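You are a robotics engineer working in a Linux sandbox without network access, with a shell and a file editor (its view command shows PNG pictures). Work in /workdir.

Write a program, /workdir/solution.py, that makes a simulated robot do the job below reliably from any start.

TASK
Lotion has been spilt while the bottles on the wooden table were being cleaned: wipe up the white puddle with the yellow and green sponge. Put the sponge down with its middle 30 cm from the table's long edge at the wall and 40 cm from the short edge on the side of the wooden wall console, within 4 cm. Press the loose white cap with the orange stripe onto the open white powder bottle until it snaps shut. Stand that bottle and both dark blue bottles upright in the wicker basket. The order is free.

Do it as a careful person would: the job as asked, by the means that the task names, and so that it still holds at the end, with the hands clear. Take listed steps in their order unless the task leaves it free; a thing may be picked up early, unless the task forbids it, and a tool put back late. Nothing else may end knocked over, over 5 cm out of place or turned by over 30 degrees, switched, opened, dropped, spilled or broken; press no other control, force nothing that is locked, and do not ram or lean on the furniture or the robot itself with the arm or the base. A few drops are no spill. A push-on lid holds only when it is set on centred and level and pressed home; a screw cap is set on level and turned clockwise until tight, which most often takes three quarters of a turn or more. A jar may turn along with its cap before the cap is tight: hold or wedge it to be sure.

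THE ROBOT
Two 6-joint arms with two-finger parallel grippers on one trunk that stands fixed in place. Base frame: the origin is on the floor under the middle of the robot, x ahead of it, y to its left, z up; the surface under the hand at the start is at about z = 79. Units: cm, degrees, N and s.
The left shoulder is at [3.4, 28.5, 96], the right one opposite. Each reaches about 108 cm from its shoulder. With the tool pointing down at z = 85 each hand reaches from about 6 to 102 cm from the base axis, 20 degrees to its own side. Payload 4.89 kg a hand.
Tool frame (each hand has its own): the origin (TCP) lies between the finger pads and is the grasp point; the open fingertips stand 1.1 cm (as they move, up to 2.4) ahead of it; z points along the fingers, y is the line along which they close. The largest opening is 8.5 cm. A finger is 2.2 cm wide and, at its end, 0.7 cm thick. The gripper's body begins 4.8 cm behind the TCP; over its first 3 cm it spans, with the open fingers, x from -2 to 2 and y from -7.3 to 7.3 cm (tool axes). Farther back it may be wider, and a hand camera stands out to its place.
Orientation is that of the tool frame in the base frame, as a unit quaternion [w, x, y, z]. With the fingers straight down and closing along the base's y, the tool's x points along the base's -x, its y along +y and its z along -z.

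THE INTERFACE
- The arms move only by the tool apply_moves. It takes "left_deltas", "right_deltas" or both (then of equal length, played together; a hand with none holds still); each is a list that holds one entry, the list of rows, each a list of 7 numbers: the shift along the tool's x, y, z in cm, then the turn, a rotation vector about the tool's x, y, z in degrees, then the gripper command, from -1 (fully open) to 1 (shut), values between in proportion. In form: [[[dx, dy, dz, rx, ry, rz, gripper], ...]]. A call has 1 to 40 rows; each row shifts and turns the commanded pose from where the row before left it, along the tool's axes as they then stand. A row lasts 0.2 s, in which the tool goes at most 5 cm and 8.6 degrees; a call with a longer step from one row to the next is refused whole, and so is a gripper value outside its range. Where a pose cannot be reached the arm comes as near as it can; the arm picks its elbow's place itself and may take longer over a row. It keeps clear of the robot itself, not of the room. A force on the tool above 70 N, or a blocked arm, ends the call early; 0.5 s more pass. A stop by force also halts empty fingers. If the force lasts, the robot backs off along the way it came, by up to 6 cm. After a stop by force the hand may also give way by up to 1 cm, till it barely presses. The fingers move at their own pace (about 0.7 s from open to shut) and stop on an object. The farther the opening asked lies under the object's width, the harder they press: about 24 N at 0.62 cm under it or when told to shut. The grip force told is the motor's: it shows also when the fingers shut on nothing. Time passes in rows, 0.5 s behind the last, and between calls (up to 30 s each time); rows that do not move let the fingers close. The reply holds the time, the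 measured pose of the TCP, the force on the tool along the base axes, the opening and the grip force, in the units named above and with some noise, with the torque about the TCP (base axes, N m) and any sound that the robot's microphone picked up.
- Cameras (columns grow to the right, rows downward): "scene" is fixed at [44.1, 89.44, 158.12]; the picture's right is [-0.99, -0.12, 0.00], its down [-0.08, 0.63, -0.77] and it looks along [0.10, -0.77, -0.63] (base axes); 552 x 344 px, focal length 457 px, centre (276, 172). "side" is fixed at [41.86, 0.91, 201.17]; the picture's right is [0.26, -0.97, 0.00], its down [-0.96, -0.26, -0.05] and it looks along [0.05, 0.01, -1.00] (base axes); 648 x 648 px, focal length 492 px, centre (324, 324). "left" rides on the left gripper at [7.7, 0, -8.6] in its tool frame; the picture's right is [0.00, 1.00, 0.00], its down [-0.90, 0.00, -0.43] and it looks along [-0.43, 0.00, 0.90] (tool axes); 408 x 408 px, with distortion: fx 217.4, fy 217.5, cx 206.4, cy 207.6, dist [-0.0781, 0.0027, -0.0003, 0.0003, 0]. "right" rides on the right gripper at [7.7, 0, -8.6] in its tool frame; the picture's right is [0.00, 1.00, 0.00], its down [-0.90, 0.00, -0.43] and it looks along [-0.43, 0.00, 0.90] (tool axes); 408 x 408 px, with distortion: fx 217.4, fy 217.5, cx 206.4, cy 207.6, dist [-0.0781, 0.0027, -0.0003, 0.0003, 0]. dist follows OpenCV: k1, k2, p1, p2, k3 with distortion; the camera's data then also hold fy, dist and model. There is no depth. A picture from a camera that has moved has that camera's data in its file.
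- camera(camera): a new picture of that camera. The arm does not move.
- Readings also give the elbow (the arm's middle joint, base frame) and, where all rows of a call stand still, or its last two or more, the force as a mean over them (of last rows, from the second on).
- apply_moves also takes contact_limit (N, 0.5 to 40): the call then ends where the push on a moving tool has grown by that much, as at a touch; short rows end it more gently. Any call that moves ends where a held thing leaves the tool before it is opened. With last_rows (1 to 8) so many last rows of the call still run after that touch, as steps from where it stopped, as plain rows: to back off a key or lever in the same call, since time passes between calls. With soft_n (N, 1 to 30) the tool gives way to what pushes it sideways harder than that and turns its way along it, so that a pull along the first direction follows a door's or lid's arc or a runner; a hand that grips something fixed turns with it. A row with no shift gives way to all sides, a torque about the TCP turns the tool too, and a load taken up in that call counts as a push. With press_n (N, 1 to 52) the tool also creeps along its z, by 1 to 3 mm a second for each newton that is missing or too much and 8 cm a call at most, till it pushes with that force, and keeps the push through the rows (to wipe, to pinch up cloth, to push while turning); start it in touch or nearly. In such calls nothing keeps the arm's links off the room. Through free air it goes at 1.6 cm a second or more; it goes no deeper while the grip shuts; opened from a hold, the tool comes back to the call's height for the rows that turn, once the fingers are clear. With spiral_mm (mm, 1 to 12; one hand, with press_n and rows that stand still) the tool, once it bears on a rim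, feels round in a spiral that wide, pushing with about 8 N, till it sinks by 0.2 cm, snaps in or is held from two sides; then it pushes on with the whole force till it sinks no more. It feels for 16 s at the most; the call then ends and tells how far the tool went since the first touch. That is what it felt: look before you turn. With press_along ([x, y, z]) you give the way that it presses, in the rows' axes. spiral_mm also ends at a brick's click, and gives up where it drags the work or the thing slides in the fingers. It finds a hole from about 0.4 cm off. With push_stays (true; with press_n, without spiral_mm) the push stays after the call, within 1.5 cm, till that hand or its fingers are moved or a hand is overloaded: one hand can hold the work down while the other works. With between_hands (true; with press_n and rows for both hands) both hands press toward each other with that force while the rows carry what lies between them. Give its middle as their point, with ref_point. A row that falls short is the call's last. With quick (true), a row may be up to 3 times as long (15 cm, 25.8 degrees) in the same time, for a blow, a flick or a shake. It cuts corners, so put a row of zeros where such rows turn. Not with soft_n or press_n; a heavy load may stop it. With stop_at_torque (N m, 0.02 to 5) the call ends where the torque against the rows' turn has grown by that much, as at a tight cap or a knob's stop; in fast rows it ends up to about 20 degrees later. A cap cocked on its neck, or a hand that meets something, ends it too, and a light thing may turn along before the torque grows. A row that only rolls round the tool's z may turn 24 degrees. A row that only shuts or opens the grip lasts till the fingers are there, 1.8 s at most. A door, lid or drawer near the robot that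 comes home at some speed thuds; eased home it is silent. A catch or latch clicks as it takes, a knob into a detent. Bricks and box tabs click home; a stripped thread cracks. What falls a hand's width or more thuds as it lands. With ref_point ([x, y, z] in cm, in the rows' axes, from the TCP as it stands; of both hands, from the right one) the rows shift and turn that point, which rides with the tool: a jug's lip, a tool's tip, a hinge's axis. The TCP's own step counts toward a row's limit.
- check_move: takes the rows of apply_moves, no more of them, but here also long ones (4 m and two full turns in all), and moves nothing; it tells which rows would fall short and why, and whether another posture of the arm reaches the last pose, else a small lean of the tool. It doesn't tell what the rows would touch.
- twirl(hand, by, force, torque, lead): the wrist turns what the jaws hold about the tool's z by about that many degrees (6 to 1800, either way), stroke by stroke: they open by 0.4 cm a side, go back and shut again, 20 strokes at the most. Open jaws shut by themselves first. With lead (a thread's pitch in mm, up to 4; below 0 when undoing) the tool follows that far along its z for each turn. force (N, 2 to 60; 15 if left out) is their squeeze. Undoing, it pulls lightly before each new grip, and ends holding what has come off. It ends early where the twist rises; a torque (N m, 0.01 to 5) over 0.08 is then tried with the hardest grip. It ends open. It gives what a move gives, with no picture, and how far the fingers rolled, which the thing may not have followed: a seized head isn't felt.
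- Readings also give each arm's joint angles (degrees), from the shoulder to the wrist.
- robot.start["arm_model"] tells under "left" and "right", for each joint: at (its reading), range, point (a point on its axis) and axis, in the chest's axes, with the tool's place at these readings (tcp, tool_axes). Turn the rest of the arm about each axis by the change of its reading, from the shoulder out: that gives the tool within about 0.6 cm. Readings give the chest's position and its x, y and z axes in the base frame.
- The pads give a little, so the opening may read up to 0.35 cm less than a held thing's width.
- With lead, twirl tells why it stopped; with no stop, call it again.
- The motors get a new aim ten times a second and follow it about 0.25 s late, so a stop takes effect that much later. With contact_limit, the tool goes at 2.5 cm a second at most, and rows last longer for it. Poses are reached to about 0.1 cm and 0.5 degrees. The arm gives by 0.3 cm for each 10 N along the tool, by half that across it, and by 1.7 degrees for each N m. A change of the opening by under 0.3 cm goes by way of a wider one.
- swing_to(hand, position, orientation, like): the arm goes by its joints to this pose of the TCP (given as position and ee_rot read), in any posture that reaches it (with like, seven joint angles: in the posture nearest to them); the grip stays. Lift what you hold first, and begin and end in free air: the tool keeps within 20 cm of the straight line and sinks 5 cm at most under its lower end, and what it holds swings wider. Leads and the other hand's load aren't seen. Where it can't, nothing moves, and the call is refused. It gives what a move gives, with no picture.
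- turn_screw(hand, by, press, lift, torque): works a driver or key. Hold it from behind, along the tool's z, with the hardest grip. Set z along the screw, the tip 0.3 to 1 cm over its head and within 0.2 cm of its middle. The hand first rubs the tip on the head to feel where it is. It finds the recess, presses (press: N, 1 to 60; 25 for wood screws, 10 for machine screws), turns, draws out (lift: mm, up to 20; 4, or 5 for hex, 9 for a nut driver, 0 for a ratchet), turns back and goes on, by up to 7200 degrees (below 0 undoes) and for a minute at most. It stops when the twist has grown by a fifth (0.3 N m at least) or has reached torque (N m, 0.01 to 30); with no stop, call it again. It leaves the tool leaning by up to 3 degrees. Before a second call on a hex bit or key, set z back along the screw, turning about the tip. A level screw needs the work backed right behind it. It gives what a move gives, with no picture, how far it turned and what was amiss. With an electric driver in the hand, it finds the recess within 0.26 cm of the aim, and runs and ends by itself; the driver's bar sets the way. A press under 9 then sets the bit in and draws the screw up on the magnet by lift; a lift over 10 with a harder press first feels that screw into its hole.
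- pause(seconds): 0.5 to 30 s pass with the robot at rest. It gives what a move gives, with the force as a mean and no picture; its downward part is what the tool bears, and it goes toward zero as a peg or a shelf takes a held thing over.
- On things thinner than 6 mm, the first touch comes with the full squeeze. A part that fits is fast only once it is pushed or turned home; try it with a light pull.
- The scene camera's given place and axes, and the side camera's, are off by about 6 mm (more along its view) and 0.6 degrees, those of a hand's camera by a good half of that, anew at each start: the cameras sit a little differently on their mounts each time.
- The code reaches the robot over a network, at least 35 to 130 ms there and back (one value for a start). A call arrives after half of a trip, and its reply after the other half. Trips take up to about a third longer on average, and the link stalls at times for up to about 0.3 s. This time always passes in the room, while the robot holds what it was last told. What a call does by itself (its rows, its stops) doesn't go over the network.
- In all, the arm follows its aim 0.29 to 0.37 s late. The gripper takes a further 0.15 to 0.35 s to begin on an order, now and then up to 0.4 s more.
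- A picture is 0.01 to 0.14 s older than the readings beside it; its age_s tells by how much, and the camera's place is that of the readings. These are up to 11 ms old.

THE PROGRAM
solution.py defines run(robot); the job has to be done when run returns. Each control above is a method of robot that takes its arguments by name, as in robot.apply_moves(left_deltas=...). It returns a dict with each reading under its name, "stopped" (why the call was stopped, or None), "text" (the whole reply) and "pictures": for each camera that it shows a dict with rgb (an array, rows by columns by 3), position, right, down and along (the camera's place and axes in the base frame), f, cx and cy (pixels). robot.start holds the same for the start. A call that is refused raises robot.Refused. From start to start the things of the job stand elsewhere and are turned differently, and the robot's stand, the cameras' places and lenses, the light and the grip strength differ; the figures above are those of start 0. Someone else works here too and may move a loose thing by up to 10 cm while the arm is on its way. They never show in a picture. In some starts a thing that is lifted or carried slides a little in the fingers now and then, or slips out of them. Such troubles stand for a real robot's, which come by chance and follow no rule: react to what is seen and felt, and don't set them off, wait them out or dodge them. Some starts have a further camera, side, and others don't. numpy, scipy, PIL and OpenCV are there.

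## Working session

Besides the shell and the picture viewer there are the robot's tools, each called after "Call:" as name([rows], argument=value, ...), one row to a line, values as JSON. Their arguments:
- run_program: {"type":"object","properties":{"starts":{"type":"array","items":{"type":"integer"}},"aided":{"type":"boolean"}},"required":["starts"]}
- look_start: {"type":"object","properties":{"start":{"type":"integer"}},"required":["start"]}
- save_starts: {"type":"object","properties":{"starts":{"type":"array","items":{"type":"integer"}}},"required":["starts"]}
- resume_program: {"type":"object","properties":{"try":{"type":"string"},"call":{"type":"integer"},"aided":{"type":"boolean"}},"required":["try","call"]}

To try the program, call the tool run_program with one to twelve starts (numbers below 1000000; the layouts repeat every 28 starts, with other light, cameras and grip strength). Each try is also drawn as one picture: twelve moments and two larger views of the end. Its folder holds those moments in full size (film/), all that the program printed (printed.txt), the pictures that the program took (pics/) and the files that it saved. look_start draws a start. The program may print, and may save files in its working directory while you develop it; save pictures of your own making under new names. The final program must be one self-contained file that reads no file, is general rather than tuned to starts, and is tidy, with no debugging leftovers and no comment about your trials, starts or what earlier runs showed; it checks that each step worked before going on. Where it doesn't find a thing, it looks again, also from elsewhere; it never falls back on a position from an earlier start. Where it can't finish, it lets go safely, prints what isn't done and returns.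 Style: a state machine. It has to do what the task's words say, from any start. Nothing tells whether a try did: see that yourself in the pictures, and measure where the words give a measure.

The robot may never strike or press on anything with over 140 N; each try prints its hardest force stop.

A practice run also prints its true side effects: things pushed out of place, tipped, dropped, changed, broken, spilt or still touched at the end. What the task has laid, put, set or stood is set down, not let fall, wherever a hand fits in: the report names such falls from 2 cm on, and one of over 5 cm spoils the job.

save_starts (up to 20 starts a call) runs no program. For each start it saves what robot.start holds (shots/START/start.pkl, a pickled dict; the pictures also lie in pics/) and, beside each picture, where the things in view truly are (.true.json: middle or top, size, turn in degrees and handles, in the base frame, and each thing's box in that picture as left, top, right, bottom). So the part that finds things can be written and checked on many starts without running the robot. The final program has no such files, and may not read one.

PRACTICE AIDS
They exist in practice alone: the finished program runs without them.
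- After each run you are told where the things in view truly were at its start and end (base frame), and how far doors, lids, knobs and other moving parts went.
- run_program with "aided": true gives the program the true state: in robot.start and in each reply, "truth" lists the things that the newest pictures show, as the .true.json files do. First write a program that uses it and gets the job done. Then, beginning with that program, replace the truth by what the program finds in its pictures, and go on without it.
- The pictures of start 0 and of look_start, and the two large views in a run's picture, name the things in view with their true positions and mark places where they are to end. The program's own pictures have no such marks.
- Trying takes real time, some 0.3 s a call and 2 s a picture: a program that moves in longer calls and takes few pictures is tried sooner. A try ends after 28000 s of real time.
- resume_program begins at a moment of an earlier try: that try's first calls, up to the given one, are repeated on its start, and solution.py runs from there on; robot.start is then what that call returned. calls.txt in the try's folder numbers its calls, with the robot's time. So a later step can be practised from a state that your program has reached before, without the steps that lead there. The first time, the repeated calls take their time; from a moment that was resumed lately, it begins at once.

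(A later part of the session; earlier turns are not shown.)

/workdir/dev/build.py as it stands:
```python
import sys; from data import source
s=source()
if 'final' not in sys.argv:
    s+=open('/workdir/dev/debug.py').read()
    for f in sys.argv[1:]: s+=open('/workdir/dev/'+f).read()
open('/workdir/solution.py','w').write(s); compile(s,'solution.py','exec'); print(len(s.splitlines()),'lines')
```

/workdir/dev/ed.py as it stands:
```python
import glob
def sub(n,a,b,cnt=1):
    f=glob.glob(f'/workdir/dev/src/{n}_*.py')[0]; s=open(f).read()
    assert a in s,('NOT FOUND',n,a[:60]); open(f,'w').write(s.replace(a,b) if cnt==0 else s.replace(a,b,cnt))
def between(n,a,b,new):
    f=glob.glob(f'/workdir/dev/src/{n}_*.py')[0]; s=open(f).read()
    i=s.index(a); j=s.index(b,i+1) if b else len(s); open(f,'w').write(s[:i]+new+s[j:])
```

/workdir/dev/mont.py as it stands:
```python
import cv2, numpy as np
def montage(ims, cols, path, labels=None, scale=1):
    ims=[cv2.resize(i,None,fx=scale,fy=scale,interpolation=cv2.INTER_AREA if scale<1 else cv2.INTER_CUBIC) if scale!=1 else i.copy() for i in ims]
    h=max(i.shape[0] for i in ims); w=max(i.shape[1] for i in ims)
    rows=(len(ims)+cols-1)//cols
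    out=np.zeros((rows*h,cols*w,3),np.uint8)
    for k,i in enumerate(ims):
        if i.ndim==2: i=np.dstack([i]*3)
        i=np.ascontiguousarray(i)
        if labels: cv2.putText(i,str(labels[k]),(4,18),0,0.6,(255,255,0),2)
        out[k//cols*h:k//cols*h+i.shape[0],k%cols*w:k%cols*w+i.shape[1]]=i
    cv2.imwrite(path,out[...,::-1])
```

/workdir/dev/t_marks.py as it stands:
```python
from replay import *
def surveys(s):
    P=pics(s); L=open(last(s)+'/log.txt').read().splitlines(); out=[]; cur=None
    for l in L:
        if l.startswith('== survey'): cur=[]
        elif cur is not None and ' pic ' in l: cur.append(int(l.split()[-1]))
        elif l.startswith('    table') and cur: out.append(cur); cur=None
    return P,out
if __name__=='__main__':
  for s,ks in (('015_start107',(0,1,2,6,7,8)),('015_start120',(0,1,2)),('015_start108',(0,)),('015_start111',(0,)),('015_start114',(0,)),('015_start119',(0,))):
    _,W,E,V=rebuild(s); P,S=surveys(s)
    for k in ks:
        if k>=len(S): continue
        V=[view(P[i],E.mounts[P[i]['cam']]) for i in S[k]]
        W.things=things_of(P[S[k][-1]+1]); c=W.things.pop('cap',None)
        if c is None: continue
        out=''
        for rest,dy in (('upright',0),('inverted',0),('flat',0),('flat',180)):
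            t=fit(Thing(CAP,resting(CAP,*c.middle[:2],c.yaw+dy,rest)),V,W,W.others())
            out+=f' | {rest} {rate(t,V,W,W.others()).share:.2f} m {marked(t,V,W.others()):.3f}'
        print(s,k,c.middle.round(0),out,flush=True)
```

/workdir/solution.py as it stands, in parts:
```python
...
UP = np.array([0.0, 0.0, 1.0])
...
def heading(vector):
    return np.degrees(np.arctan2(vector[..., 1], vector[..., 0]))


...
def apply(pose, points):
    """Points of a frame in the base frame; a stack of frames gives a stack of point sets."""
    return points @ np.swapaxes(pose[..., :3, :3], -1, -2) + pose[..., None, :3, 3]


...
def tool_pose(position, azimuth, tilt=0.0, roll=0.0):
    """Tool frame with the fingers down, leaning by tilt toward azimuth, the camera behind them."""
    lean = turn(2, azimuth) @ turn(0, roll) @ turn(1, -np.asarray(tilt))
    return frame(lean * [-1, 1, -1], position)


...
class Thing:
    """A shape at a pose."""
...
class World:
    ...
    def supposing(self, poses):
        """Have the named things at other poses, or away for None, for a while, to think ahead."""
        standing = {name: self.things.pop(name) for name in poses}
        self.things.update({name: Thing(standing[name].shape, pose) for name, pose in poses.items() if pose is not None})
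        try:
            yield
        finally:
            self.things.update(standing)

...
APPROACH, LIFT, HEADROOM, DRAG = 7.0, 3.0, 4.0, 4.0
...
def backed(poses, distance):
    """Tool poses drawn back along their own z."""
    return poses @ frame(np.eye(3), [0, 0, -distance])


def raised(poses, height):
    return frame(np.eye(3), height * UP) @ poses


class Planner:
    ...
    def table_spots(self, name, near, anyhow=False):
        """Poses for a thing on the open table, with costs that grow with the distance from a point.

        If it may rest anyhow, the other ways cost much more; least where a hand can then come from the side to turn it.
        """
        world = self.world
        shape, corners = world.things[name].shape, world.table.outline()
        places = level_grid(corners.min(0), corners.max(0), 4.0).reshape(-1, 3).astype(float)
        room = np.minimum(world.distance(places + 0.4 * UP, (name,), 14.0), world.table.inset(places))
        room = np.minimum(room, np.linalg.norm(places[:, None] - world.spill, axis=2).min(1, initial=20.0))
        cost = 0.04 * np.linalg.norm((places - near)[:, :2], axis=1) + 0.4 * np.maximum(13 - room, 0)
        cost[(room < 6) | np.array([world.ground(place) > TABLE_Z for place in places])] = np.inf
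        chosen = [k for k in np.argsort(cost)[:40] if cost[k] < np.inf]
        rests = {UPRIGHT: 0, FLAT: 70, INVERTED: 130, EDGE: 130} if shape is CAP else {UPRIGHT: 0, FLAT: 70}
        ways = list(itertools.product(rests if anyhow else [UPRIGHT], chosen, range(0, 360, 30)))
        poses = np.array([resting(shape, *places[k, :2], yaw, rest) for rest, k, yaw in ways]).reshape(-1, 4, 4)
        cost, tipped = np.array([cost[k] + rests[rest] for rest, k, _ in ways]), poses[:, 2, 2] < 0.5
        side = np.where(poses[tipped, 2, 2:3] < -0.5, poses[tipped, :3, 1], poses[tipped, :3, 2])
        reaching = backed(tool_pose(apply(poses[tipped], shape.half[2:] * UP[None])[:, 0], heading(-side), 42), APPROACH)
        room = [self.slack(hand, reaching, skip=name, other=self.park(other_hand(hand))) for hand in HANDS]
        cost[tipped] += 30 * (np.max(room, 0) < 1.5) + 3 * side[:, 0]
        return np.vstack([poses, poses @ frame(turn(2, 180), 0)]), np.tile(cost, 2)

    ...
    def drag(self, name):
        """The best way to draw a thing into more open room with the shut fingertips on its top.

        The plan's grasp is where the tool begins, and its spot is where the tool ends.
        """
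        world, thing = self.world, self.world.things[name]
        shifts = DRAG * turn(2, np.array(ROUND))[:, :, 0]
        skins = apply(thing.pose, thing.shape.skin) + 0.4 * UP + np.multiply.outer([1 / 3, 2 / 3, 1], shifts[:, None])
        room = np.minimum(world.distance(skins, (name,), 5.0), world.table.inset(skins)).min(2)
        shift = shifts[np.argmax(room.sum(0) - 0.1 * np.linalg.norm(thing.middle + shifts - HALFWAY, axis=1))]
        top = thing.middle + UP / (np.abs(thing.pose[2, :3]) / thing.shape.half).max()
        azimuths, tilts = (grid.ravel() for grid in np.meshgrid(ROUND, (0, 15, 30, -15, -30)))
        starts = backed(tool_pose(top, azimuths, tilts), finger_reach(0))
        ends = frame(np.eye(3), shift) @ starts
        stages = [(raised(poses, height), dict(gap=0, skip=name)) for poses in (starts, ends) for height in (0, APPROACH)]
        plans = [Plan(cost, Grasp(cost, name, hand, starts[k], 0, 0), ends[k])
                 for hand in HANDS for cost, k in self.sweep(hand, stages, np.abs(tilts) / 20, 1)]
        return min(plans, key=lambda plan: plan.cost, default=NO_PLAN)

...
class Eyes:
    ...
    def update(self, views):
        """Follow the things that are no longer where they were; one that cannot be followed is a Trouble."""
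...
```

```bash
cd /workdir/dev; (timeout 560 python t_plan.py $(seq 0 13) > p1.txt 2>&1 &); timeout 560 python t_plan.py $(seq 14 27) > p2.txt 2>&1; sleep 5; cat p1.txt p2.txt | cut -c1-230
```

```text
0  po l c0.3+0.1 t15 w4 @0; ca l c0.1+0.0 t-0 w4; bl l c0.9+0.3 t30 w4 @-9; ot l c1.0+0.4 t30 w4 @9; sp r c0.9+0.0 t-0 w6;  11
1  po l c2.5+0.1 t15 w4 @0; ca l c0.1+0.1 t-0 w4; ot r c0.2+0.7 t15 w4 @10; bl r c1.2+0.8 t45 w4 @-10; sp r c0.5+0.0 t-0 w6;  14
2  po l c0.2+0.2 t-0 w4 @0; ca l c0.2+0.1 t-0 w4; bl l c0.1+0.5 t-0 w4 @-9; ot r c0.1+0.6 t15 w4 @9; sp r c0.3+0.0 t-0 w6;  12
3  po l c0.1+0.9 t15 w4 @0; ca l c0.1+0.1 t-0 w4; bl l c0.6+0.5 t15 w4 @-10; ot r c0.8+2.5 t30 w4 @10; sp r c0.2+0.0 t-0 w6;  10
4  po r c0.5+0.5 t30 w4 @0; ca l c6.1+0.2 t15 w4; bl l c1.5+0.4 t55 w4 @10; ot r c0.1+0.8 t15 w4 @-10; sp r c0.2+0.0 t-0 w6;  12
5  po l c3.0+0.2 t30 w7 @0; ca l c0.1+0.0 t-0 w4; ot r c0.1+0.7 t15 w4 @10; bl l c0.0+0.3 t-0 w4 @-10; sp r c0.0+0.0 t-0 w6;  7
6  po r c3.2+1.1 t30 w7 @0; ca l c0.1+0.1 t-0 w4; ot l c0.2+0.5 t15 w4 @10; bl l c0.9+0.4 t15 w4 @-10; sp r c0.0+0.0 t-0 w6;  11
7  po l c0.1+0.1 t-0 w4 @0; ca l c0.1+0.1 t-0 w4; bl l c0.3+0.4 t15 w4 @9; ot r c0.8+0.7 t30 w4 @-9; sp r c0.2+0.0 t-0 w6;  8
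8  po l c0.2+0.1 t-0 w4 @0; ca l c0.1+0.1 t-0 w4; bl l c0.2+0.5 t15 w4 @-10; ot r c0.1+1.3 t15 w4 @10; sp r c0.1+0.0 t-0 w6;  14
9  po r c4.8+0.6 t-40 w4 @0; ca l c0.1+0.0 t-0 w4; bl r c0.1+0.6 t15 w4 @-10; ot r c0.1+1.5 t-0 w4 @10; sp r c0.3+0.0 t-0 w6;  8
10  po l c0.1+0.0 t-0 w4 @0; ca l c0.1+0.0 t-0 w4; bl l c0.7+0.3 t15 w4 @10; ot r c0.1+1.0 t-0 w4 @-9; sp r c0.9+0.0 t-0 w6;  11
11  po l c0.2+0.0 t15 w4 @0; ca l c0.1+0.0 t-0 w4; ot r c0.1+0.5 t15 w4 @-10; bl l c0.0+0.3 t-0 w4 @10; sp r c0.8+0.0 t-0 w6;  6
12  po r c0.1+0.1 t15 w4 @0; ca l c2.4+0.1 t15 w4; ot r c0.8+0.5 t30 w4 @-10; bl l c0.1+0.3 t-0 w4 @10; sp r c0.9+0.2 t-0 w6;  10
13  po l c0.1+0.1 t-0 w4 @0; ca l c0.1+0.0 t-0 w4; bl l c1.2+0.5 t30 w4 @10; ot l c1.4+0.7 t30 w4 @-9; sp r c0.0+0.0 t-0 w6;  17
14  po l c1.0+0.0 t30 w4 @0; ca l c0.3+0.0 t-0 w4; bl l c0.3+0.3 t30 w4 @10; ot r c0.2+0.3 t-0 w4 @-10; sp r c0.6+0.0 t-0 w6;  8
15  po l c0.5+0.1 t15 w4 @0; ca l c2.6+0.1 t-0 w4; bl l c0.1+0.5 t15 w4 @10; ot r c0.8+1.3 t30 w4 @-10; sp r c0.0+0.0 t-0 w6;  16
16  po l c0.0+0.1 t-0 w4 @0; ca l c0.1+0.1 t-0 w4; bl l c1.2+0.5 t45 w4 @-9; ot l c1.1+0.3 t30 w4 @9; sp r c0.1+0.0 t-0 w6;  13
17  po l c0.1+0.0 t-0 w4 @0; ca l c0.1+0.0 t-0 w4; ot r c0.8+0.6 t45 w4 @9; bl l c0.9+0.8 t30 w4 @-9; sp r c0.0+0.0 t-0 w6;  14
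18  po l c0.1+0.0 t-0 w4 @0; ca l c6.9+0.1 t15 w7; bl l c0.1+0.3 t15 w4 @-10; ot l c0.4+0.3 t15 w4 @10; sp r c0.1+0.0 t-0 w6;  14
19  po l c0.9+0.2 t30 w4 @0; ca l c4.1+0.2 t15 w4; ot l c0.1+0.5 t15 w4 @10; bl r c1.4+1.7 t45 w4 @-10; sp r c0.4+0.0 t-0 w6;  12
20  po r c0.3+1.0 t30 w4 @0; ca l c0.1+0.0 t-0 w4; bl l c0.8+0.4 t30 w4 @10; ot r c0.7+1.5 t15 w4 @-10; sp r c0.2+0.0 t-0 w6;  13
21  po l c0.0+0.1 t-0 w4 @0; ca l c4.4+0.0 t-0 w4; bl l c0.2+0.4 t15 w4 @10; ot l c0.6+0.5 t30 w4 @-10; sp r c0.0+0.0 t-0 w6;  18
22  po l c0.0+0.1 t-0 w4 @0; ca l c2.5+0.1 t-0 w4; bl l c0.1+0.4 t-0 w4 @-9; ot r c0.6+2.4 t15 w4 @8; sp r c0.2+0.0 t-0 w6;  14
23  ca l c0.4+0.0 t-0 w4; po r c2.6+3.8 t55 w4 @8; ot l c0.7+0.6 t15 w4 @-10; bl l c0.5+3.0 t30 w4 @-2; sp r c0.1+0.0 t-0 w6;  111
24  po r c0.0+0.3 t-0 w4 @0; ca l c0.1+0.1 t-0 w4; bl r c0.0+0.3 t-0 w4 @9; ot r c0.0+0.9 t-0 w4 @-9; sp r c0.2+0.0 t-0 w6;  11
25  po l c2.4+0.3 t30 w4 @0; ca l c0.1+0.1 t-0 w4; bl l c0.8+0.3 t30 w4 @-10; ot r c0.1+1.2 t15 w4 @10; sp r c1.0+0.0 t-0 w6;  11
26  ca l c2.5+0.2 t15 w4; po l c3.7+0.1 t15 w4 @0; ot l c1.2+0.4 t45 w4 @10; bl l c0.0+0.4 t-0 w4 @-10; sp r c0.1+0.0 t-0 w6;  5
27  po r c0.1+0.6 t15 w4 @0; ca l c0.1+0.1 t-0 w4; bl l c0.7+0.5 t45 w4 @-10; ot r c0.1+0.8 t-0 w4 @9; sp r c0.3+0.0 t-0 w6;  8
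```

```bash
cd /workdir/dev; python - <<'E'
from ed import *
sub(45,"""        self.things.update({name: Thing(standing[name].shape, pose) for name, pose in poses.items() if pose is not None})
""","""        for name, pose in poses.items():
            if pose is not None:
                self.things[name] = Thing(standing[name].shape, pose)
""")
sub(60,"""        reaching = backed(tool_pose(apply(poses[tipped], shape.half[2:] * UP[None])[:, 0], heading(-side), 42), APPROACH)
""","""        middles = apply(poses[tipped], shape.half[2:] * UP[None])[:, 0]
        reaching = backed(tool_pose(middles, heading(-side), 42), APPROACH)
""")
sub(60,"""        stages = [(raised(poses, height), dict(gap=0, skip=name)) for poses in (starts, ends) for height in (0, APPROACH)]
""","""        stages = [(raised(poses, height), dict(gap=0, skip=name))
                  for poses in (starts, ends) for height in (0, APPROACH)]
""")
E
python build.py final; awk 'length>120' ../solution.py; timeout 200 python t_plan.py 3 | cut -c1-200; cp ../solution.py solution_final1.py; md5sum ../solution.py
```

```text
2004 lines
3  po l c0.1+0.9 t15 w4 @0; ca l c0.1+0.1 t-0 w4; bl l c0.6+0.5 t15 w4 @-10; ot r c0.8+2.5 t30 w4 @10; sp r c0.2+0.0 t-0 w6;  10
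f433009c6296f308b83967fe7e3c5c98  ../solution.py
```

Call:
run_program(starts=[516,517,518,519,520,521,522,523,524,525,526,527], aided=false)

```text
start 516: the program ran to its end; ended at 374 s after 207 calls; force stops 0; side effects: none; picture: runs/032_start516/film.png
truly, at the start (base frame, cm): sponge middle [37.1, -28.0, 80.6]; wooden table top [60.0, 10.0, 79.0], turned -90.0 degrees; powder bottle middle [85.0, -7.5, 86.3], turned -142.0 degrees; wicker basket middle [35.2, 0.4, 84.5], turned 95.0 degrees; lotion bottle middle [68.2, -1.8, 88.4], turned -180.0 degrees; lotion bottle middle [96.4, -13.6, 88.4], turned -105.0 degrees; bottle cap middle [68.2, -1.8, 97.5], turned -180.0 degrees; wet wipe middle [45.1, -44.5, 82.6], its own corners [[39.1, -41.8, 81.6], [51.2, -43.3, 81.6], [51.6, -39.7, 82.7], [40.4, -40.7, 83.1]], 47% lying open; wet wipe middle [44.8, -44.8, 81.5], its own corners [[38.5, -45.0, 81.6], [50.8, -46.7, 81.7], [50.2, -51.5, 81.5], [37.9, -50.1, 81.5]], 66% lying open; wipes lid middle [43.9, -52.1, 84.5], turned to 163.2 degrees (shut 0.0, open 172.0); wet wipe middle [44.6, -46.8, 81.5], its own corners [[38.5, -45.0, 81.6], [50.8, -46.5, 81.6], [51.4, -41.6, 81.4], [39.1, -40.0, 81.4]], 67% lying open; wet wipes pack middle [44.7, -45.8, 81.2], turned -7.0 degrees; bottle cap middle [67.0, 7.0, 81.0], turned -90.0 degrees; flip lid middle [83.5, 15.6, 96.9], turned to -0.0 degrees (shut 0.0, open 150.0)
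truly, at the end (base frame, cm): sponge middle [69.8, -24.3, 80.6]; wooden table top [60.0, 10.0, 79.0], turned -90.0 degrees; powder bottle middle [34.8, 0.5, 87.1], turned -175.0 degrees; wicker basket middle [35.2, 0.4, 84.5], turned 95.0 degrees; lotion bottle middle [33.6, 9.9, 89.2], turned -176.0 degrees; lotion bottle middle [35.8, -9.1, 89.2], turned 3.0 degrees; wipes lid middle [43.9, -52.1, 84.5], turned to 163.2 degrees (shut 0.0, open 172.0)
truly, parts that move: wipes lid turns from 0 (shut) to 172 (open) degrees: 163.2 at the start, 163.2 to 163.2 on the way, 163.2 at the end; flip lid turns from 0 (shut) to 150 (open) degrees: -0 at the start, -0 to -0 on the way, -0 at the end
The job is done.

start 517: the program ran to its end; ended at 389 s after 211 calls; force stops 0; side effects: none; picture: runs/032_start517/film.png
truly, at the start (base frame, cm): sponge middle [38.4, -14.1, 80.6]; wooden table top [60.0, 10.0, 79.0], turned -90.0 degrees; powder bottle middle [75.7, -4.2, 86.3], turned 170.0 degrees; wicker basket middle [38.2, 30.1, 84.5], turned -96.0 degrees; lotion bottle middle [95.7, 0.8, 88.4], turned -85.0 degrees; lotion bottle middle [82.3, -15.9, 88.4], turned -71.0 degrees; bottle cap middle [82.3, -15.9, 97.5], turned -71.0 degrees; flip lid middle [83.5, 22.1, 96.9], turned to -0.0 degrees (shut 0.0, open 150.0); wet wipe middle [45.1, -44.5, 82.6], its own corners [[39.1, -41.8, 81.6], [51.2, -43.3, 81.6], [51.6, -39.7, 82.7], [40.4, -40.7, 83.1]], 47% lying open; wet wipe middle [44.8, -44.8, 81.5], its own corners [[38.5, -45.0, 81.6], [50.8, -46.7, 81.7], [50.2, -51.5, 81.5], [37.9, -50.1, 81.5]], 66% lying open; wet wipes pack middle [44.7, -45.8, 81.2], turned -7.0 degrees; wet wipe middle [44.6, -46.8,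 81.5], its own corners [[38.5, -45.0, 81.6], [50.8, -46.5, 81.6], [51.4, -41.6, 81.4], [39.1, -40.0, 81.4]], 67% lying open; bottle cap middle [67.0, 7.0, 81.0], turned -90.0 degrees; wipes lid middle [43.9, -52.1, 84.5], turned to 163.2 degrees (shut 0.0, open 172.0)
truly, at the end (base frame, cm): sponge middle [69.4, -24.7, 80.6]; wooden table top [60.0, 10.0, 79.0], turned -90.0 degrees; powder bottle middle [38.6, 29.8, 87.1], turned 175.0 degrees; wicker basket middle [38.2, 30.1, 84.5], turned -96.0 degrees; lotion bottle middle [37.3, 20.7, 89.2], turned -6.0 degrees; lotion bottle middle [39.2, 39.4, 89.2], turned -6.0 degrees; bottle cap middle [39.2, 39.4, 98.3], turned -6.0 degrees; wipes lid middle [43.9, -52.1, 84.5], turned to 163.2 degrees (shut 0.0, open 172.0)
truly, parts that move: flip lid turns from 0 (shut) to 150 (open) degrees: -0 at the start, -0 to -0 on the way, -0 at the end; wipes lid turns from 0 (shut) to 172 (open) degrees: 163.2 at the start, 163.2 to 163.2 on the way, 163.2 at the end
The job is done.

start 518: the program ran to its end; ended at 361 s after 198 calls; force stops 0; side effects: none; picture: runs/032_start518/film.png
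truly, at the start (base frame, cm): sponge middle [35.4, -23.3, 80.6]; wooden table top [60.0, 5.0, 79.0], turned -90.0 degrees; powder bottle middle [79.8, 25.5, 86.3], turned -119.0 degrees; wicker basket middle [46.9, 8.6, 84.5], turned 88.0 degrees; lotion bottle middle [91.0, 2.3, 88.4], turned -36.0 degrees; lotion bottle middle [81.6, -30.6, 88.4], turned 99.0 degrees; bottle cap middle [81.6, -30.6, 97.5], turned 99.0 degrees; wet wipe middle [45.1, -49.5, 82.6], its own corners [[39.1, -46.8, 81.6], [51.2, -48.2, 81.6], [51.6, -44.7, 82.7], [40.4, -45.7, 83.1]], 47% lying open; wet wipes pack middle [44.7, -50.8, 81.2], turned -7.0 degrees; wipes lid middle [43.9, -57.1, 84.5], turned to 163.2 degrees (shut 0.0, open 172.0)
truly, at the end (base frame, cm): sponge middle [69.8, -29.7, 80.6]; wooden table top [60.0, 5.0, 79.0], turned -90.0 degrees; powder bottle middle [46.6, 8.3, 87.1], turned 178.0 degrees; wicker basket middle [46.9, 8.6, 84.5], turned 88.0 degrees; lotion bottle middle [47.1, 17.7, 89.2], turned -2.0 degrees; lotion bottle middle [46.4, -1.1, 89.2], turned 174.0 degrees; wipes lid middle [43.9, -57.1, 84.5], turned to 163.2 degrees (shut 0.0, open 172.0)
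truly, parts that move: wipes lid turns from 0 (shut) to 172 (open) degrees: 163.2 at the start, 163.2 to 163.2 on the way, 163.2 at the end; flip lid turns from 0 (shut) to 150 (open) degrees: -0 at the start, -0 to -0 on the way, -0 at the end
The job is done.

start 519: the program ran to its end; ended at 401 s after 211 calls; force stops 0; side effects: none; picture: runs/032_start519/film.png
truly, at the start (base frame, cm): sponge middle [44.0, -19.6, 80.6]; wooden table top [65.0, 10.0, 79.0], turned -90.0 degrees; powder bottle middle [85.1, -8.2, 86.3], turned 149.0 degrees; wicker basket middle [44.0, 32.2, 84.5], turned 165.0 degrees; lotion bottle middle [83.3, 5.5, 88.4], turned -58.0 degrees; lotion bottle middle [102.1, -31.0, 88.4], turned 74.0 degrees; wet wipe middle [50.1, -44.5, 82.6], its own corners [[44.1, -41.8, 81.6], [56.2, -43.3, 81.6], [56.6, -39.7, 82.7], [45.4, -40.7, 83.1]], 47% lying open; wet wipes pack middle [49.7, -45.8, 81.2], turned -7.0 degrees; wipes lid middle [48.9, -52.1, 84.5], turned to 163.2 degrees (shut 0.0, open 172.0)
truly, at the end (base frame, cm): sponge middle [74.4, -24.2, 80.6]; wooden table top [65.0, 10.0, 79.0], turned -90.0 degrees; powder bottle middle [44.1, 31.9, 87.1], turned -116.0 degrees; wicker basket middle [44.0, 32.2, 84.5], turned 165.0 degrees; lotion bottle middle [35.0, 34.6, 89.2], turned 80.0 degrees; lotion bottle middle [52.8, 29.8, 89.2], turned 76.0 degrees; bottle cap middle [35.0, 34.6, 98.3], turned 80.0 degrees; wipes lid middle [48.9, -52.1, 84.5], turned to 163.2 degrees (shut 0.0, open 172.0)
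truly, parts that move: wipes lid turns from 0 (shut) to 172 (open) degrees: 163.2 at the start, 163.2 to 163.2 on the way, 163.2 at the end; flip lid turns from 0 (shut) to 150 (open) degrees: -0 at the start, -0 to -0 on the way, -0 at the end
The job is done.

start 520: the program ran to its end; ended at 349 s after 199 calls; force stops 0; side effects: none; picture: runs/032_start520/film.png
truly, at the start (base frame, cm): sponge middle [52.7, -27.0, 80.6]; wooden table top [70.0, 10.0, 79.0], turned -90.0 degrees; powder bottle middle [86.0, 20.8, 86.3], turned -145.0 degrees; wicker basket middle [45.6, 22.5, 84.5], turned 32.0 degrees; lotion bottle middle [101.1, 11.6, 88.4], turned 27.0 degrees; lotion bottle middle [83.7, -9.6, 88.4], turned 54.0 degrees; bottle cap middle [83.7, -9.6, 97.5], turned 54.0 degrees; wet wipe middle [55.1, -44.5, 82.6], its own corners [[49.1, -41.8, 81.6], [61.2, -43.2, 81.6], [61.6, -39.7, 82.7], [50.4, -40.7, 83.1]], 47% lying open
truly, at the end (base frame, cm): sponge middle [79.5, -24.7, 80.6]; wooden table top [70.0, 10.0, 79.0], turned -90.0 degrees; powder bottle middle [45.6, 22.7, 87.1], turned 123.0 degrees; wicker basket middle [45.6, 22.5, 84.5], turned 32.0 degrees; lotion bottle middle [53.7, 27.4, 89.2], turned 126.0 degrees; lotion bottle middle [37.4, 17.7, 89.2], turned 121.0 degrees; wipes lid middle [53.9, -52.1, 84.5], turned to 163.2 degrees (shut 0.0, open 172.0)
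truly, parts that move: flip lid turns from 0 (shut) to 150 (open) degrees: -0 at the start, -0 to -0 on the way, -0 at the end; wipes lid turns from 0 (shut) to 172 (open) degrees: 163.2 at the start, 163.2 to 163.2 on the way, 163.2 at the end
The job is done.

start 521: the program ran to its end; ended at 379 s after 213 calls; force stops 0; side effects: none; picture: runs/032_start521/film.png
truly, at the start (base frame, cm): sponge middle [45.2, -21.6, 80.6]; wooden table top [65.0, 10.0, 79.0], turned -90.0 degrees; powder bottle middle [76.4, -1.7, 86.3], turned -161.0 degrees; wicker basket middle [36.3, 18.6, 84.5], turned -76.0 degrees; lotion bottle middle [97.4, 7.7, 88.4], turned 43.0 degrees; lotion bottle middle [98.2, -2.5, 88.4], turned 1.0 degrees; wet wipe middle [50.1, -44.5, 82.6], its own corners [[44.1, -41.8, 81.6], [56.2, -43.3, 81.6], [56.6, -39.7, 82.7], [45.4, -40.7, 83.1]], 47% lying open; flip lid middle [84.2, 25.2, 96.9], turned to -0.0 degrees (shut 0.0, open 150.0); wet wipes pack middle [49.7, -45.8, 81.2], turned -7.0 degrees; wipes lid middle [48.9, -52.1, 84.5], turned to 163.2 degrees (shut 0.0, open 172.0); lotion bottle middle [84.2, 25.2, 87.7], turned -90.0 degrees; bottle cap middle [72.0, 7.0, 81.0], turned -90.0 degrees
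truly, at the end (base frame, cm): sponge middle [74.3, -24.8, 80.6]; wooden table top [65.0, 10.0, 79.0], turned -90.0 degrees; powder bottle middle [36.5, 18.8, 87.1], turned -165.0 degrees; wicker basket middle [36.3, 18.6, 84.5], turned -76.0 degrees; lotion bottle middle [34.1, 27.6, 89.2], turned -163.0 degrees; lotion bottle middle [38.5, 9.1, 89.2], turned 17.0 degrees; wipes lid middle [48.9, -52.1, 84.5], turned to 163.2 degrees (shut 0.0, open 172.0)
truly, parts that move: flip lid turns from 0 (shut) to 150 (open) degrees: -0 at the start, -0 to -0 on the way, -0 at the end; wipes lid turns from 0 (shut) to 172 (open) degrees: 163.2 at the start, 163.2 to 163.2 on the way, 163.2 at the end
The job is done.

start 522: the program ran to its end; ended at 415 s after 216 calls; force stops 0; side effects: none; picture: runs/032_start522/film.png
truly, at the start (base frame, cm): sponge middle [51.3, -13.7, 80.6]; wooden table top [70.0, 15.0, 79.0], turned -90.0 degrees; powder bottle middle [90.4, 34.4, 86.3], turned -49.0 degrees; wicker basket middle [48.5, 22.9, 84.5], turned 60.0 degrees; lotion bottle middle [85.8, 8.8, 88.4], turned 124.0 degrees; lotion bottle middle [83.6, -4.0, 88.4], turned 13.0 degrees
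truly, at the end (base frame, cm): sponge middle [79.2, -19.8, 80.6]; wooden table top [70.0, 15.0, 79.0], turned -90.0 degrees; powder bottle middle [48.4, 23.0, 87.1], turned -29.0 degrees; wicker basket middle [48.5, 22.9, 84.5], turned 60.0 degrees; lotion bottle middle [43.8, 14.6, 89.2], turned 152.0 degrees; lotion bottle middle [53.4, 31.3, 89.2], turned -28.0 degrees
truly, parts that move: flip lid turns from 0 (shut) to 150 (open) degrees: -0 at the start, -0 to -0 on the way, -0 at the end; wipes lid turns from 0 (shut) to 172 (open) degrees: 163.2 at the start, 163.2 to 163.2 on the way, 163.2 at the end
The job is done.

start 523: the program ran to its end; ended at 367 s after 199 calls; force stops 0; side effects: none; picture: runs/032_start523/film.png
truly, at the start (base frame, cm): sponge middle [54.8, 10.6, 80.6]; wooden table top [70.0, 15.0, 79.0], turned -90.0 degrees; powder bottle middle [96.6, 3.6, 86.3], turned -29.0 degrees; wicker basket middle [50.9, 38.6, 84.5], turned 9.0 degrees; lotion bottle middle [103.6, -9.3, 88.4], turned -16.0 degrees; lotion bottle middle [85.6, 16.1, 88.4], turned 166.0 degrees; bottle cap middle [85.6, 16.1, 97.5], turned 166.0 degrees; bottle cap middle [77.0, 12.0, 81.0], turned -90.0 degrees
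truly, at the end (base frame, cm): sponge middle [79.4, -19.2, 80.6]; wooden table top [70.0, 15.0, 79.0], turned -90.0 degrees; powder bottle middle [50.9, 39.1, 87.1], turned 86.0 degrees; wicker basket middle [50.9, 38.6, 84.5], turned 9.0 degrees; lotion bottle middle [41.3, 37.1, 89.2], turned 97.0 degrees; lotion bottle middle [60.1, 39.8, 89.2], turned -79.0 degrees; bottle cap middle [41.3, 37.1, 98.3], turned 97.0 degrees; bottle cap middle [50.9, 39.1, 94.8], turned -95.0 degrees; bottle cap middle [60.1, 39.8, 98.3], turned -79.0 degrees
truly, parts that move: flip lid turns from 0 (shut) to 150 (open) degrees: -0 at the start, -0 to -0 on the way, -0 at the end; wipes lid turns from 0 (shut) to 172 (open) degrees: 163.2 at the start, 163.2 to 163.2 on the way, 163.2 at the end
The job is done.

start 524: the program ran to its end; ended at 372 s after 200 calls; force stops 0; side effects: none; picture: runs/032_start524/film.png
truly, at the start (base frame, cm): sponge middle [48.5, -18.8, 80.6]; wooden table top [70.0, 5.0, 79.0], turned -90.0 degrees; powder bottle middle [95.5, -12.9, 86.3], turned 22.0 degrees; wicker basket middle [41.5, 25.8, 84.5], turned -87.0 degrees; lotion bottle middle [92.8, 9.1, 88.4], turned 91.0 degrees; lotion bottle middle [90.7, -28.0, 88.4], turned -147.0 degrees; bottle cap middle [90.7, -28.0, 97.5], turned -147.0 degrees; wet wipe middle [55.1, -49.5, 82.6], its own corners [[49.1, -46.8, 81.6], [61.2, -48.3, 81.6], [61.6, -44.7, 82.7], [50.4, -45.7, 83.1]], 47% lying open; wet wipes pack middle [54.7, -50.8, 81.2], turned -7.0 degrees; flip lid middle [86.3, 20.2, 96.9], turned to -0.0 degrees (shut 0.0, open 150.0); wipes lid middle [53.9, -57.1, 84.5], turned to 163.2 degrees (shut 0.0, open 172.0)
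truly, at the end (base frame, cm): sponge middle [79.4, -29.9, 80.6]; wooden table top [70.0, 5.0, 79.0], turned -90.0 degrees; powder bottle middle [41.3, 25.7, 87.1], turned 17.0 degrees; wicker basket middle [41.5, 25.8, 84.5], turned -87.0 degrees; lotion bottle middle [42.1, 16.3, 89.2], turned 2.0 degrees; lotion bottle middle [41.4, 35.4, 89.2], turned 2.0 degrees; bottle cap middle [41.4, 35.4, 98.3], turned 2.0 degrees; wipes lid middle [53.9, -57.1, 84.5], turned to 163.2 degrees (shut 0.0, open 172.0)
truly, parts that move: flip lid turns from 0 (shut) to 150 (open) degrees: -0 at the start, -0 to -0 on the way, -0 at the end; wipes lid turns from 0 (shut) to 172 (open) degrees: 163.2 at the start, 163.2 to 163.2 on the way, 163.2 at the end
The job is done.

start 525: the program ran to its end; ended at 348 s after 201 calls; force stops 0; side effects: none; picture: runs/032_start525/film.png
truly, at the start (base frame, cm): sponge middle [37.8, -10.3, 80.6]; wooden table top [65.0, 10.0, 79.0], turned -90.0 degrees; powder bottle middle [76.1, 17.9, 86.3], turned 159.0 degrees; wicker basket middle [47.8, 27.4, 84.5], turned -154.0 degrees; lotion bottle middle [81.9, 4.6, 88.4], turned -143.0 degrees; lotion bottle middle [85.5, -7.9, 88.4], turned 161.0 degrees; bottle cap middle [81.9, 4.6, 97.5], turned -143.0 degrees; bottle cap middle [72.0, 7.0, 81.0], turned -90.0 degrees; flip lid middle [88.5, 35.2, 96.9], turned to -0.0 degrees (shut 0.0, open 150.0)
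truly, at the end (base frame, cm): sponge middle [74.4, -24.3, 80.6]; wooden table top [65.0, 10.0, 79.0], turned -90.0 degrees; powder bottle middle [47.9, 27.5, 87.1], turned 130.0 degrees; wicker basket middle [47.8, 27.4, 84.5], turned -154.0 degrees; lotion bottle middle [39.1, 23.2, 89.2], turned 114.0 degrees; lotion bottle middle [56.6, 31.4, 89.2], turned 117.0 degrees; wipes lid middle [48.9, -52.1, 84.5], turned to 163.2 degrees (shut 0.0, open 172.0)
truly, parts that move: flip lid turns from 0 (shut) to 150 (open) degrees: -0 at the start, -0 to -0 on the way, -0 at the end; wipes lid turns from 0 (shut) to 172 (open) degrees: 163.2 at the start, 163.2 to 163.2 on the way, 163.2 at the end
The job is done.

start 526: the program ran to its end; ended at 471 s after 257 calls; force stops 0; side effects: none; picture: runs/032_start526/film.png
truly, at the start (base frame, cm): sponge middle [42.1, -22.4, 80.6]; wooden table top [65.0, 15.0, 79.0], turned -90.0 degrees; powder bottle middle [83.0, 30.0, 86.3], turned -161.0 degrees; wicker basket middle [41.7, 32.0, 84.5], turned 157.0 degrees; lotion bottle middle [81.9, 16.8, 88.4], turned 98.0 degrees; lotion bottle middle [90.9, -39.6, 88.4], turned 151.0 degrees; wet wipe middle [50.1, -39.5, 82.6], its own corners [[44.1, -36.8, 81.6], [56.2, -38.2, 81.6], [56.6, -34.7, 82.7], [45.4, -35.7, 83.1]], 47% lying open; wet wipes pack middle [49.7, -40.8, 81.2], turned -7.0 degrees; wipes lid middle [48.9, -47.1, 84.5], turned to 163.2 degrees (shut 0.0, open 172.0); bottle cap middle [81.9, 16.8, 97.5], turned 98.0 degrees
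truly, at the end (base frame, cm): sponge middle [74.8, -19.5, 80.6]; wooden table top [65.0, 15.0, 79.0], turned -90.0 degrees; powder bottle middle [41.5, 31.8, 87.1], turned -114.0 degrees; wicker basket middle [41.7, 32.0, 84.5], turned 157.0 degrees; lotion bottle middle [33.2, 35.8, 89.2], turned -114.0 degrees; lotion bottle middle [50.2, 28.0, 89.2], turned -115.0 degrees; bottle cap middle [33.2, 35.9, 98.3], turned -114.0 degrees
truly, parts that move: wipes lid turns from 0 (shut) to 172 (open) degrees: 163.2 at the start, 163.2 to 163.2 on the way, 163.2 at the end; flip lid turns from 0 (shut) to 150 (open) degrees: -0 at the start, -0 to -0 on the way, -0 at the end; spray bottle trigger turns from 0 (shut) to 20 (open) degrees: -0 at the start, -0 to -0 on the way, -0 at the end
Trouble: the other blue bottle did not come to rest where it should
The job is done.

start 527: the program ran to its end; ended at 470 s after 212 calls; force stops 0; side effects: none; picture: runs/032_start527/film.png
truly, at the start (base frame, cm): sponge middle [36.2, -4.4, 80.6]; wooden table top [60.0, 10.0, 79.0], turned -90.0 degrees; powder bottle middle [71.9, 22.1, 86.3], turned 18.0 degrees; wicker basket middle [28.6, 48.3, 84.5], turned 90.0 degrees; lotion bottle middle [79.1, 11.0, 88.4], turned 70.0 degrees; lotion bottle middle [76.5, -2.2, 88.4], turned 65.0 degrees; flip lid middle [83.5, 31.2, 96.9], turned to -0.0 degrees (shut 0.0, open 150.0); nail brush middle [70.0, 42.0, 80.7], turned -20.0 degrees; lotion bottle middle [83.5, 31.2, 87.7], turned -90.0 degrees; bottle cap middle [76.5, -2.2, 97.5], turned 65.0 degrees; bottle cap middle [79.1, 11.0, 97.5], turned 70.0 degrees; face cloth middle [64.1, 65.9, 79.3], its own corners [[47.8, 80.9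, 79.4], [49.1, 50.7, 79.4], [79.5, 51.5, 79.3], [78.1, 81.6, 79.6]], 100% lying open; lid middle [91.0, 45.0, 83.8], turned -60.0 degrees
truly, at the end (base frame, cm): sponge middle [69.8, -24.8, 80.6]; wooden table top [60.0, 10.0, 79.0], turned -90.0 degrees; powder bottle middle [29.3, 56.3, 87.1], turned 105.0 degrees; wicker basket middle [28.6, 48.3, 84.5], turned 90.0 degrees; lotion bottle middle [28.4, 46.7, 89.2], turned 122.0 degrees; lotion bottle middle [28.6, 38.5, 89.2], turned 180.0 degrees; wipes lid middle [43.9, -52.1, 84.5], turned to 163.2 degrees (shut 0.0, open 172.0); bottle cap middle [28.6, 38.5, 98.3], turned 180.0 degrees; bottle cap middle [28.4, 46.7, 98.3], turned 122.0 degrees
truly, parts that move: flip lid turns from 0 (shut) to 150 (open) degrees: -0 at the start, -0 to -0 on the way, -0 at the end; wipes lid turns from 0 (shut) to 172 (open) degrees: 163.2 at the start, 163.2 to 163.2 on the way, 163.2 at the end
The job is done.
```

```bash
cd /workdir/runs; ls 032_start516 032_start516/film; ls 032_start516/pics | tail -12; cat ../dev/pv.py; cat ../dev/t_eval.py; grep -c . 032_start526/calls.txt; head -5 032_start526/calls.txt
```

```text
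032_start516:
calls.txt
film
film.png
pics
printed.txt
solution.py

032_start516/film:
00_0s.png
01_26s.png
02_66s.png
03_80s.png
04_114s.png
05_133s.png
06_175s.png
07_198s.png
08_241s.png
09_284s.png
10_357s.png
11_374s.png
230_left.json
230_left.png
233_right.json
233_right.png
235_left.json
235_left.png
236_right.json
236_right.png
237_scene.json
237_scene.png
238_side.json
238_side.png
"python pv.py RUN name[:x0,y0,x1,y1] ..."
import sys,cv2,numpy as np
from mont import montage
ims=[]
for a in sys.argv[2:]:
    n,*c=a.split(':'); im=cv2.imread(f'/workdir/runs/{sys.argv[1]}/pics/{n}.png')[...,::-1]
    if c: x0,y0,x1,y1=map(int,c[0].split(',')); im=im[y0:y1,x0:x1]
    im=(255*(im/255.)**0.75).astype(np.uint8); f=400/max(im.shape); ims.append(cv2.resize(im,None,fx=f,fy=f,interpolation=cv2.INTER_AREA if f<1 else cv2.INTER_CUBIC))
montage(ims,min(4,len(ims)),'/workdir/dev/m1.png',[a.split(':')[0] for a in sys.argv[2:]])
"ratings and fit errors of known things on logged pictures (surveys' last, close looks, loads)"
from t_marks import *
import collections
st=collections.defaultdict(list)
def tr(P,idx,t):
    size={BLUE:7.7,POWDER:7.3,CAPPED:7.3,CAP:7.0}.get(t.shape); m=t.pose[:3,3]+t.pose[:3,2]*{BLUE:9.4,CAPPED:7.35}.get(t.shape,t.shape.half[2])
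    c=[x for i in idx for x in (P[i]['truth'] or []) if 'centre' in x and x.get('size',[0])[0]==size]
    if not c: return None
    x=min(c,key=lambda x:np.linalg.norm(m-x['centre'])); e=np.linalg.norm((m-x['centre'])[:2]); return e if e<3 else None
for s in sys.argv[1:]:
    _,W,E,V=rebuild(s); P,S=surveys(s); ins={i for x in S for i in x}
    groups=[('survey',S[-1])]+[('look',[i-2,i-1,i]) for i in range(2,len(P)) if i not in ins and P[i]['cam'] in HANDS and P[i-1]['cam']=='side']
    for kind,idx in groups:
        V=[view(P[i]) for i in idx]; T=things_of(P[idx[-1]]); W.things=dict(T); ld=P[idx[-1]]['load']
        for n,t in T.items():
            if t.shape not in (BLUE,POWDER,CAPPED,CAP): continue
            o=W.others(n)
            if n==ld:
                tool=tools_of(P[idx[-1]]['read'])[0][P[idx[-1]]['cam']]; ac=np.cross(tool[:3,1],t.pose[:3,2])
                f=fit(t,V,W,o,IN_HAND,np.stack([ac/np.linalg.norm(ac),tool[:3,1],t.pose[:3,2]],1),held=True); r=rate(f,V,W,o,held=True); k='load'
            else:
                if kind=='look' and np.linalg.norm(t.middle-V[-1].pose[:3,3])>32: continue
                f=fit(t,V,W,o,ON_GROUND/4); r=rate(f,V,W,o); k=kind+('-basket' if W.in_basket(t) else '')
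            if r.count>=25: st[k,t.shape.name].append((r.share,tr(P,idx,f) or np.nan))
for k,v in sorted(st.items()):
    v=np.array(v); print(k,len(v),'share mean %.2f min %.2f'%(v[:,0].mean(),v[:,0].min()),'err mean %.2f max %.2f'%(np.nanmean(v[:,1]),np.nanmax(v[:,1])) if np.isfinite(v[:,1]).any() else '')
257
1 3.0 s apply_moves
2 6.2 s apply_moves
3 9.4 s apply_moves
4 9.5 s camera
5 12.6 s apply_moves
```

View /workdir/runs/032_start526/film.png

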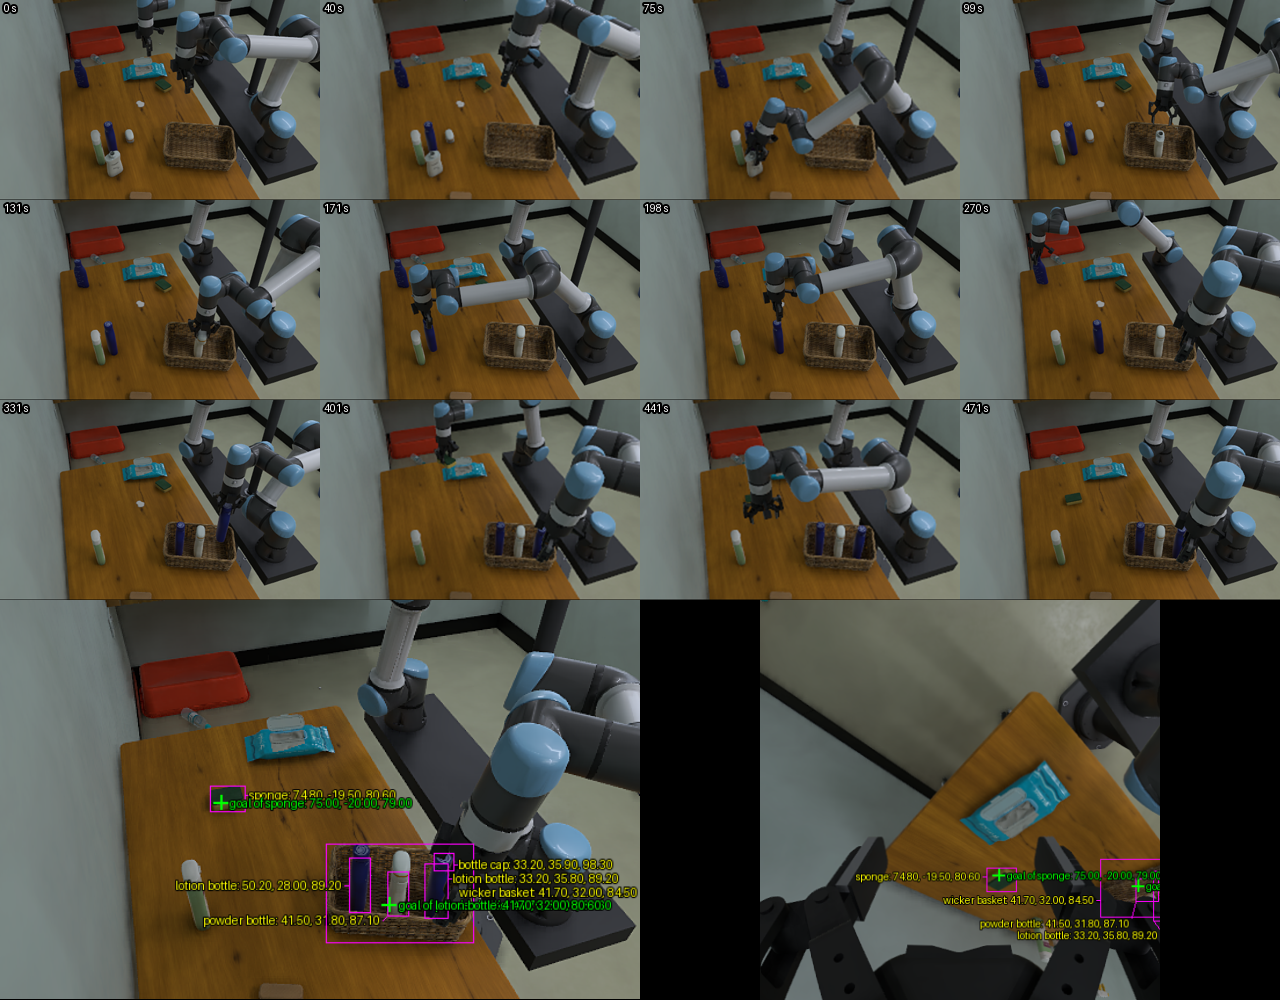

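```bash
cd /workdir/runs/032_start526; awk '$2>150 && $2<215' calls.txt | tr '\n' ';'; echo; ls pics/*.png | xargs -n1 basename | tr '\n' ' '; echo; cat pics/$(ls pics | grep json | sed -n 40p)
```

```text
80 158.6 s apply_moves;81 159.9 s apply_moves;82 160.0 s camera;83 160.1 s camera;84 160.3 s camera;85 161.7 s apply_moves;86 165.1 s apply_moves;87 166.3 s apply_moves;88 166.5 s camera;89 168.7 s apply_moves;90 170.4 s apply_moves;91 170.6 s camera;92 170.7 s camera;93 170.9 s camera;94 177.5 s apply_moves;95 177.6 s camera;96 177.7 s camera;97 177.9 s camera;98 178.9 s apply_moves;99 181.7 s apply_moves;100 183.4 s apply_moves;101 188.9 s apply_moves;102 189.0 s camera;103 189.1 s camera;104 189.3 s camera;105 190.5 s apply_moves;106 193.3 s apply_moves;107 194.7 s apply_moves;108 196.0 s apply_moves;109 198.4 s apply_moves;110 198.5 s camera;111 198.6 s camera;112 198.8 s camera;113 200.4 s apply_moves;114 205.2 s apply_moves;115 209.1 s apply_moves;116 209.2 s camera;117 212.4 s apply_moves;118 212.5 s camera;
000_left.png 000_right.png 000_scene.png 000_side.png 005_left.png 008_left.png 010_left.png 013_left.png 017_right.png 019_right.png 022_right.png 024_right.png 030_right.png 033_left.png 034_right.png 035_scene.png 036_side.png 040_scene.png 041_side.png 042_left.png 045_left.png 049_scene.png 050_side.png 051_left.png 054_scene.png 055_side.png 056_left.png 064_scene.png 065_side.png 066_left.png 069_scene.png 070_side.png 071_left.png 076_left.png 085_scene.png 086_side.png 087_left.png 102_scene.png 103_side.png 104_left.png 108_left.png 112_scene.png 113_side.png 114_left.png 116_scene.png 117_side.png 118_left.png 124_scene.png 125_side.png 126_left.png 132_scene.png 133_side.png 134_left.png 139_left.png 141_left.png 143_left.png 145_left.png 149_right.png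 151_right.png 153_right.png 156_right.png 159_right.png 161_left.png 162_right.png 163_scene.png 164_side.png 167_scene.png 168_side.png 169_right.png 173_right.png 176_scene.png 177_side.png 178_right.png 180_scene.png 181_side.png 182_right.png 188_scene.png 189_side.png 190_right.png 195_scene.png 196_side.png 197_left.png 201_left.png 204_scene.png 205_side.png 206_left.png 209_scene.png 210_side.png 211_left.png 217_scene.png 218_side.png 219_left.png 223_scene.png 224_side.png 225_right.png 229_right.png 240_right.png 243_right.png 245_right.png 247_scene.png 248_side.png 249_right.png 255_scene.png 256_side.png 257_right.png 262_left.png 264_left.png 266_left.png 269_left.png 272_right.png 274_right.png 276_right.png 278_right.png 282_right.png 284_left.png 285_right.png 286_scene.png 287_side.png 
{"position": [74.2, 15.62, 113.04], "right": [-0.1412, 0.99, -0.0047], "down": [0.8922, 0.1294, 0.4327], "along": [0.429, 0.0569, -0.9015], "f": 217.4, "cx": 206.4, "cy": 207.6, "fy": 217.5, "dist": [-0.0781, 0.0027, -0.0003, 0.0003, 0], "model": "radial", "age_s": 0.018}
```

```bash
cd /workdir/dev; python pv.py 032_start526 104_left 108_left 114_left 118_left 112_scene:60,120,330,344 116_scene:200,120,470,344 117_side 126_left; cat ../runs/032_start526/pics/118_left.json; echo; cat ../runs/032_start526/pics/114_left.json
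```

```text
{"position": [43.09, 31.06, 119.79], "right": [0.3626, 0.9318, -0.0121], "down": [0.8386, -0.3205, 0.4404], "along": [0.4066, -0.1699, -0.8977], "f": 217.4, "cx": 206.4, "cy": 207.6, "fy": 217.5, "dist": [-0.0781, 0.0027, -0.0003, 0.0003, 0], "model": "radial", "age_s": 0.034}
{"position": [74.29, 15.78, 109.08], "right": [-0.134, 0.9909, -0.0055], "down": [0.8935, 0.1233, 0.4318], "along": [0.4286, 0.0529, -0.902], "f": 217.4, "cx": 206.4, "cy": 207.6, "fy": 217.5, "dist": [-0.0781, 0.0027, -0.0003, 0.0003, 0], "model": "radial", "age_s": 0.019}
```

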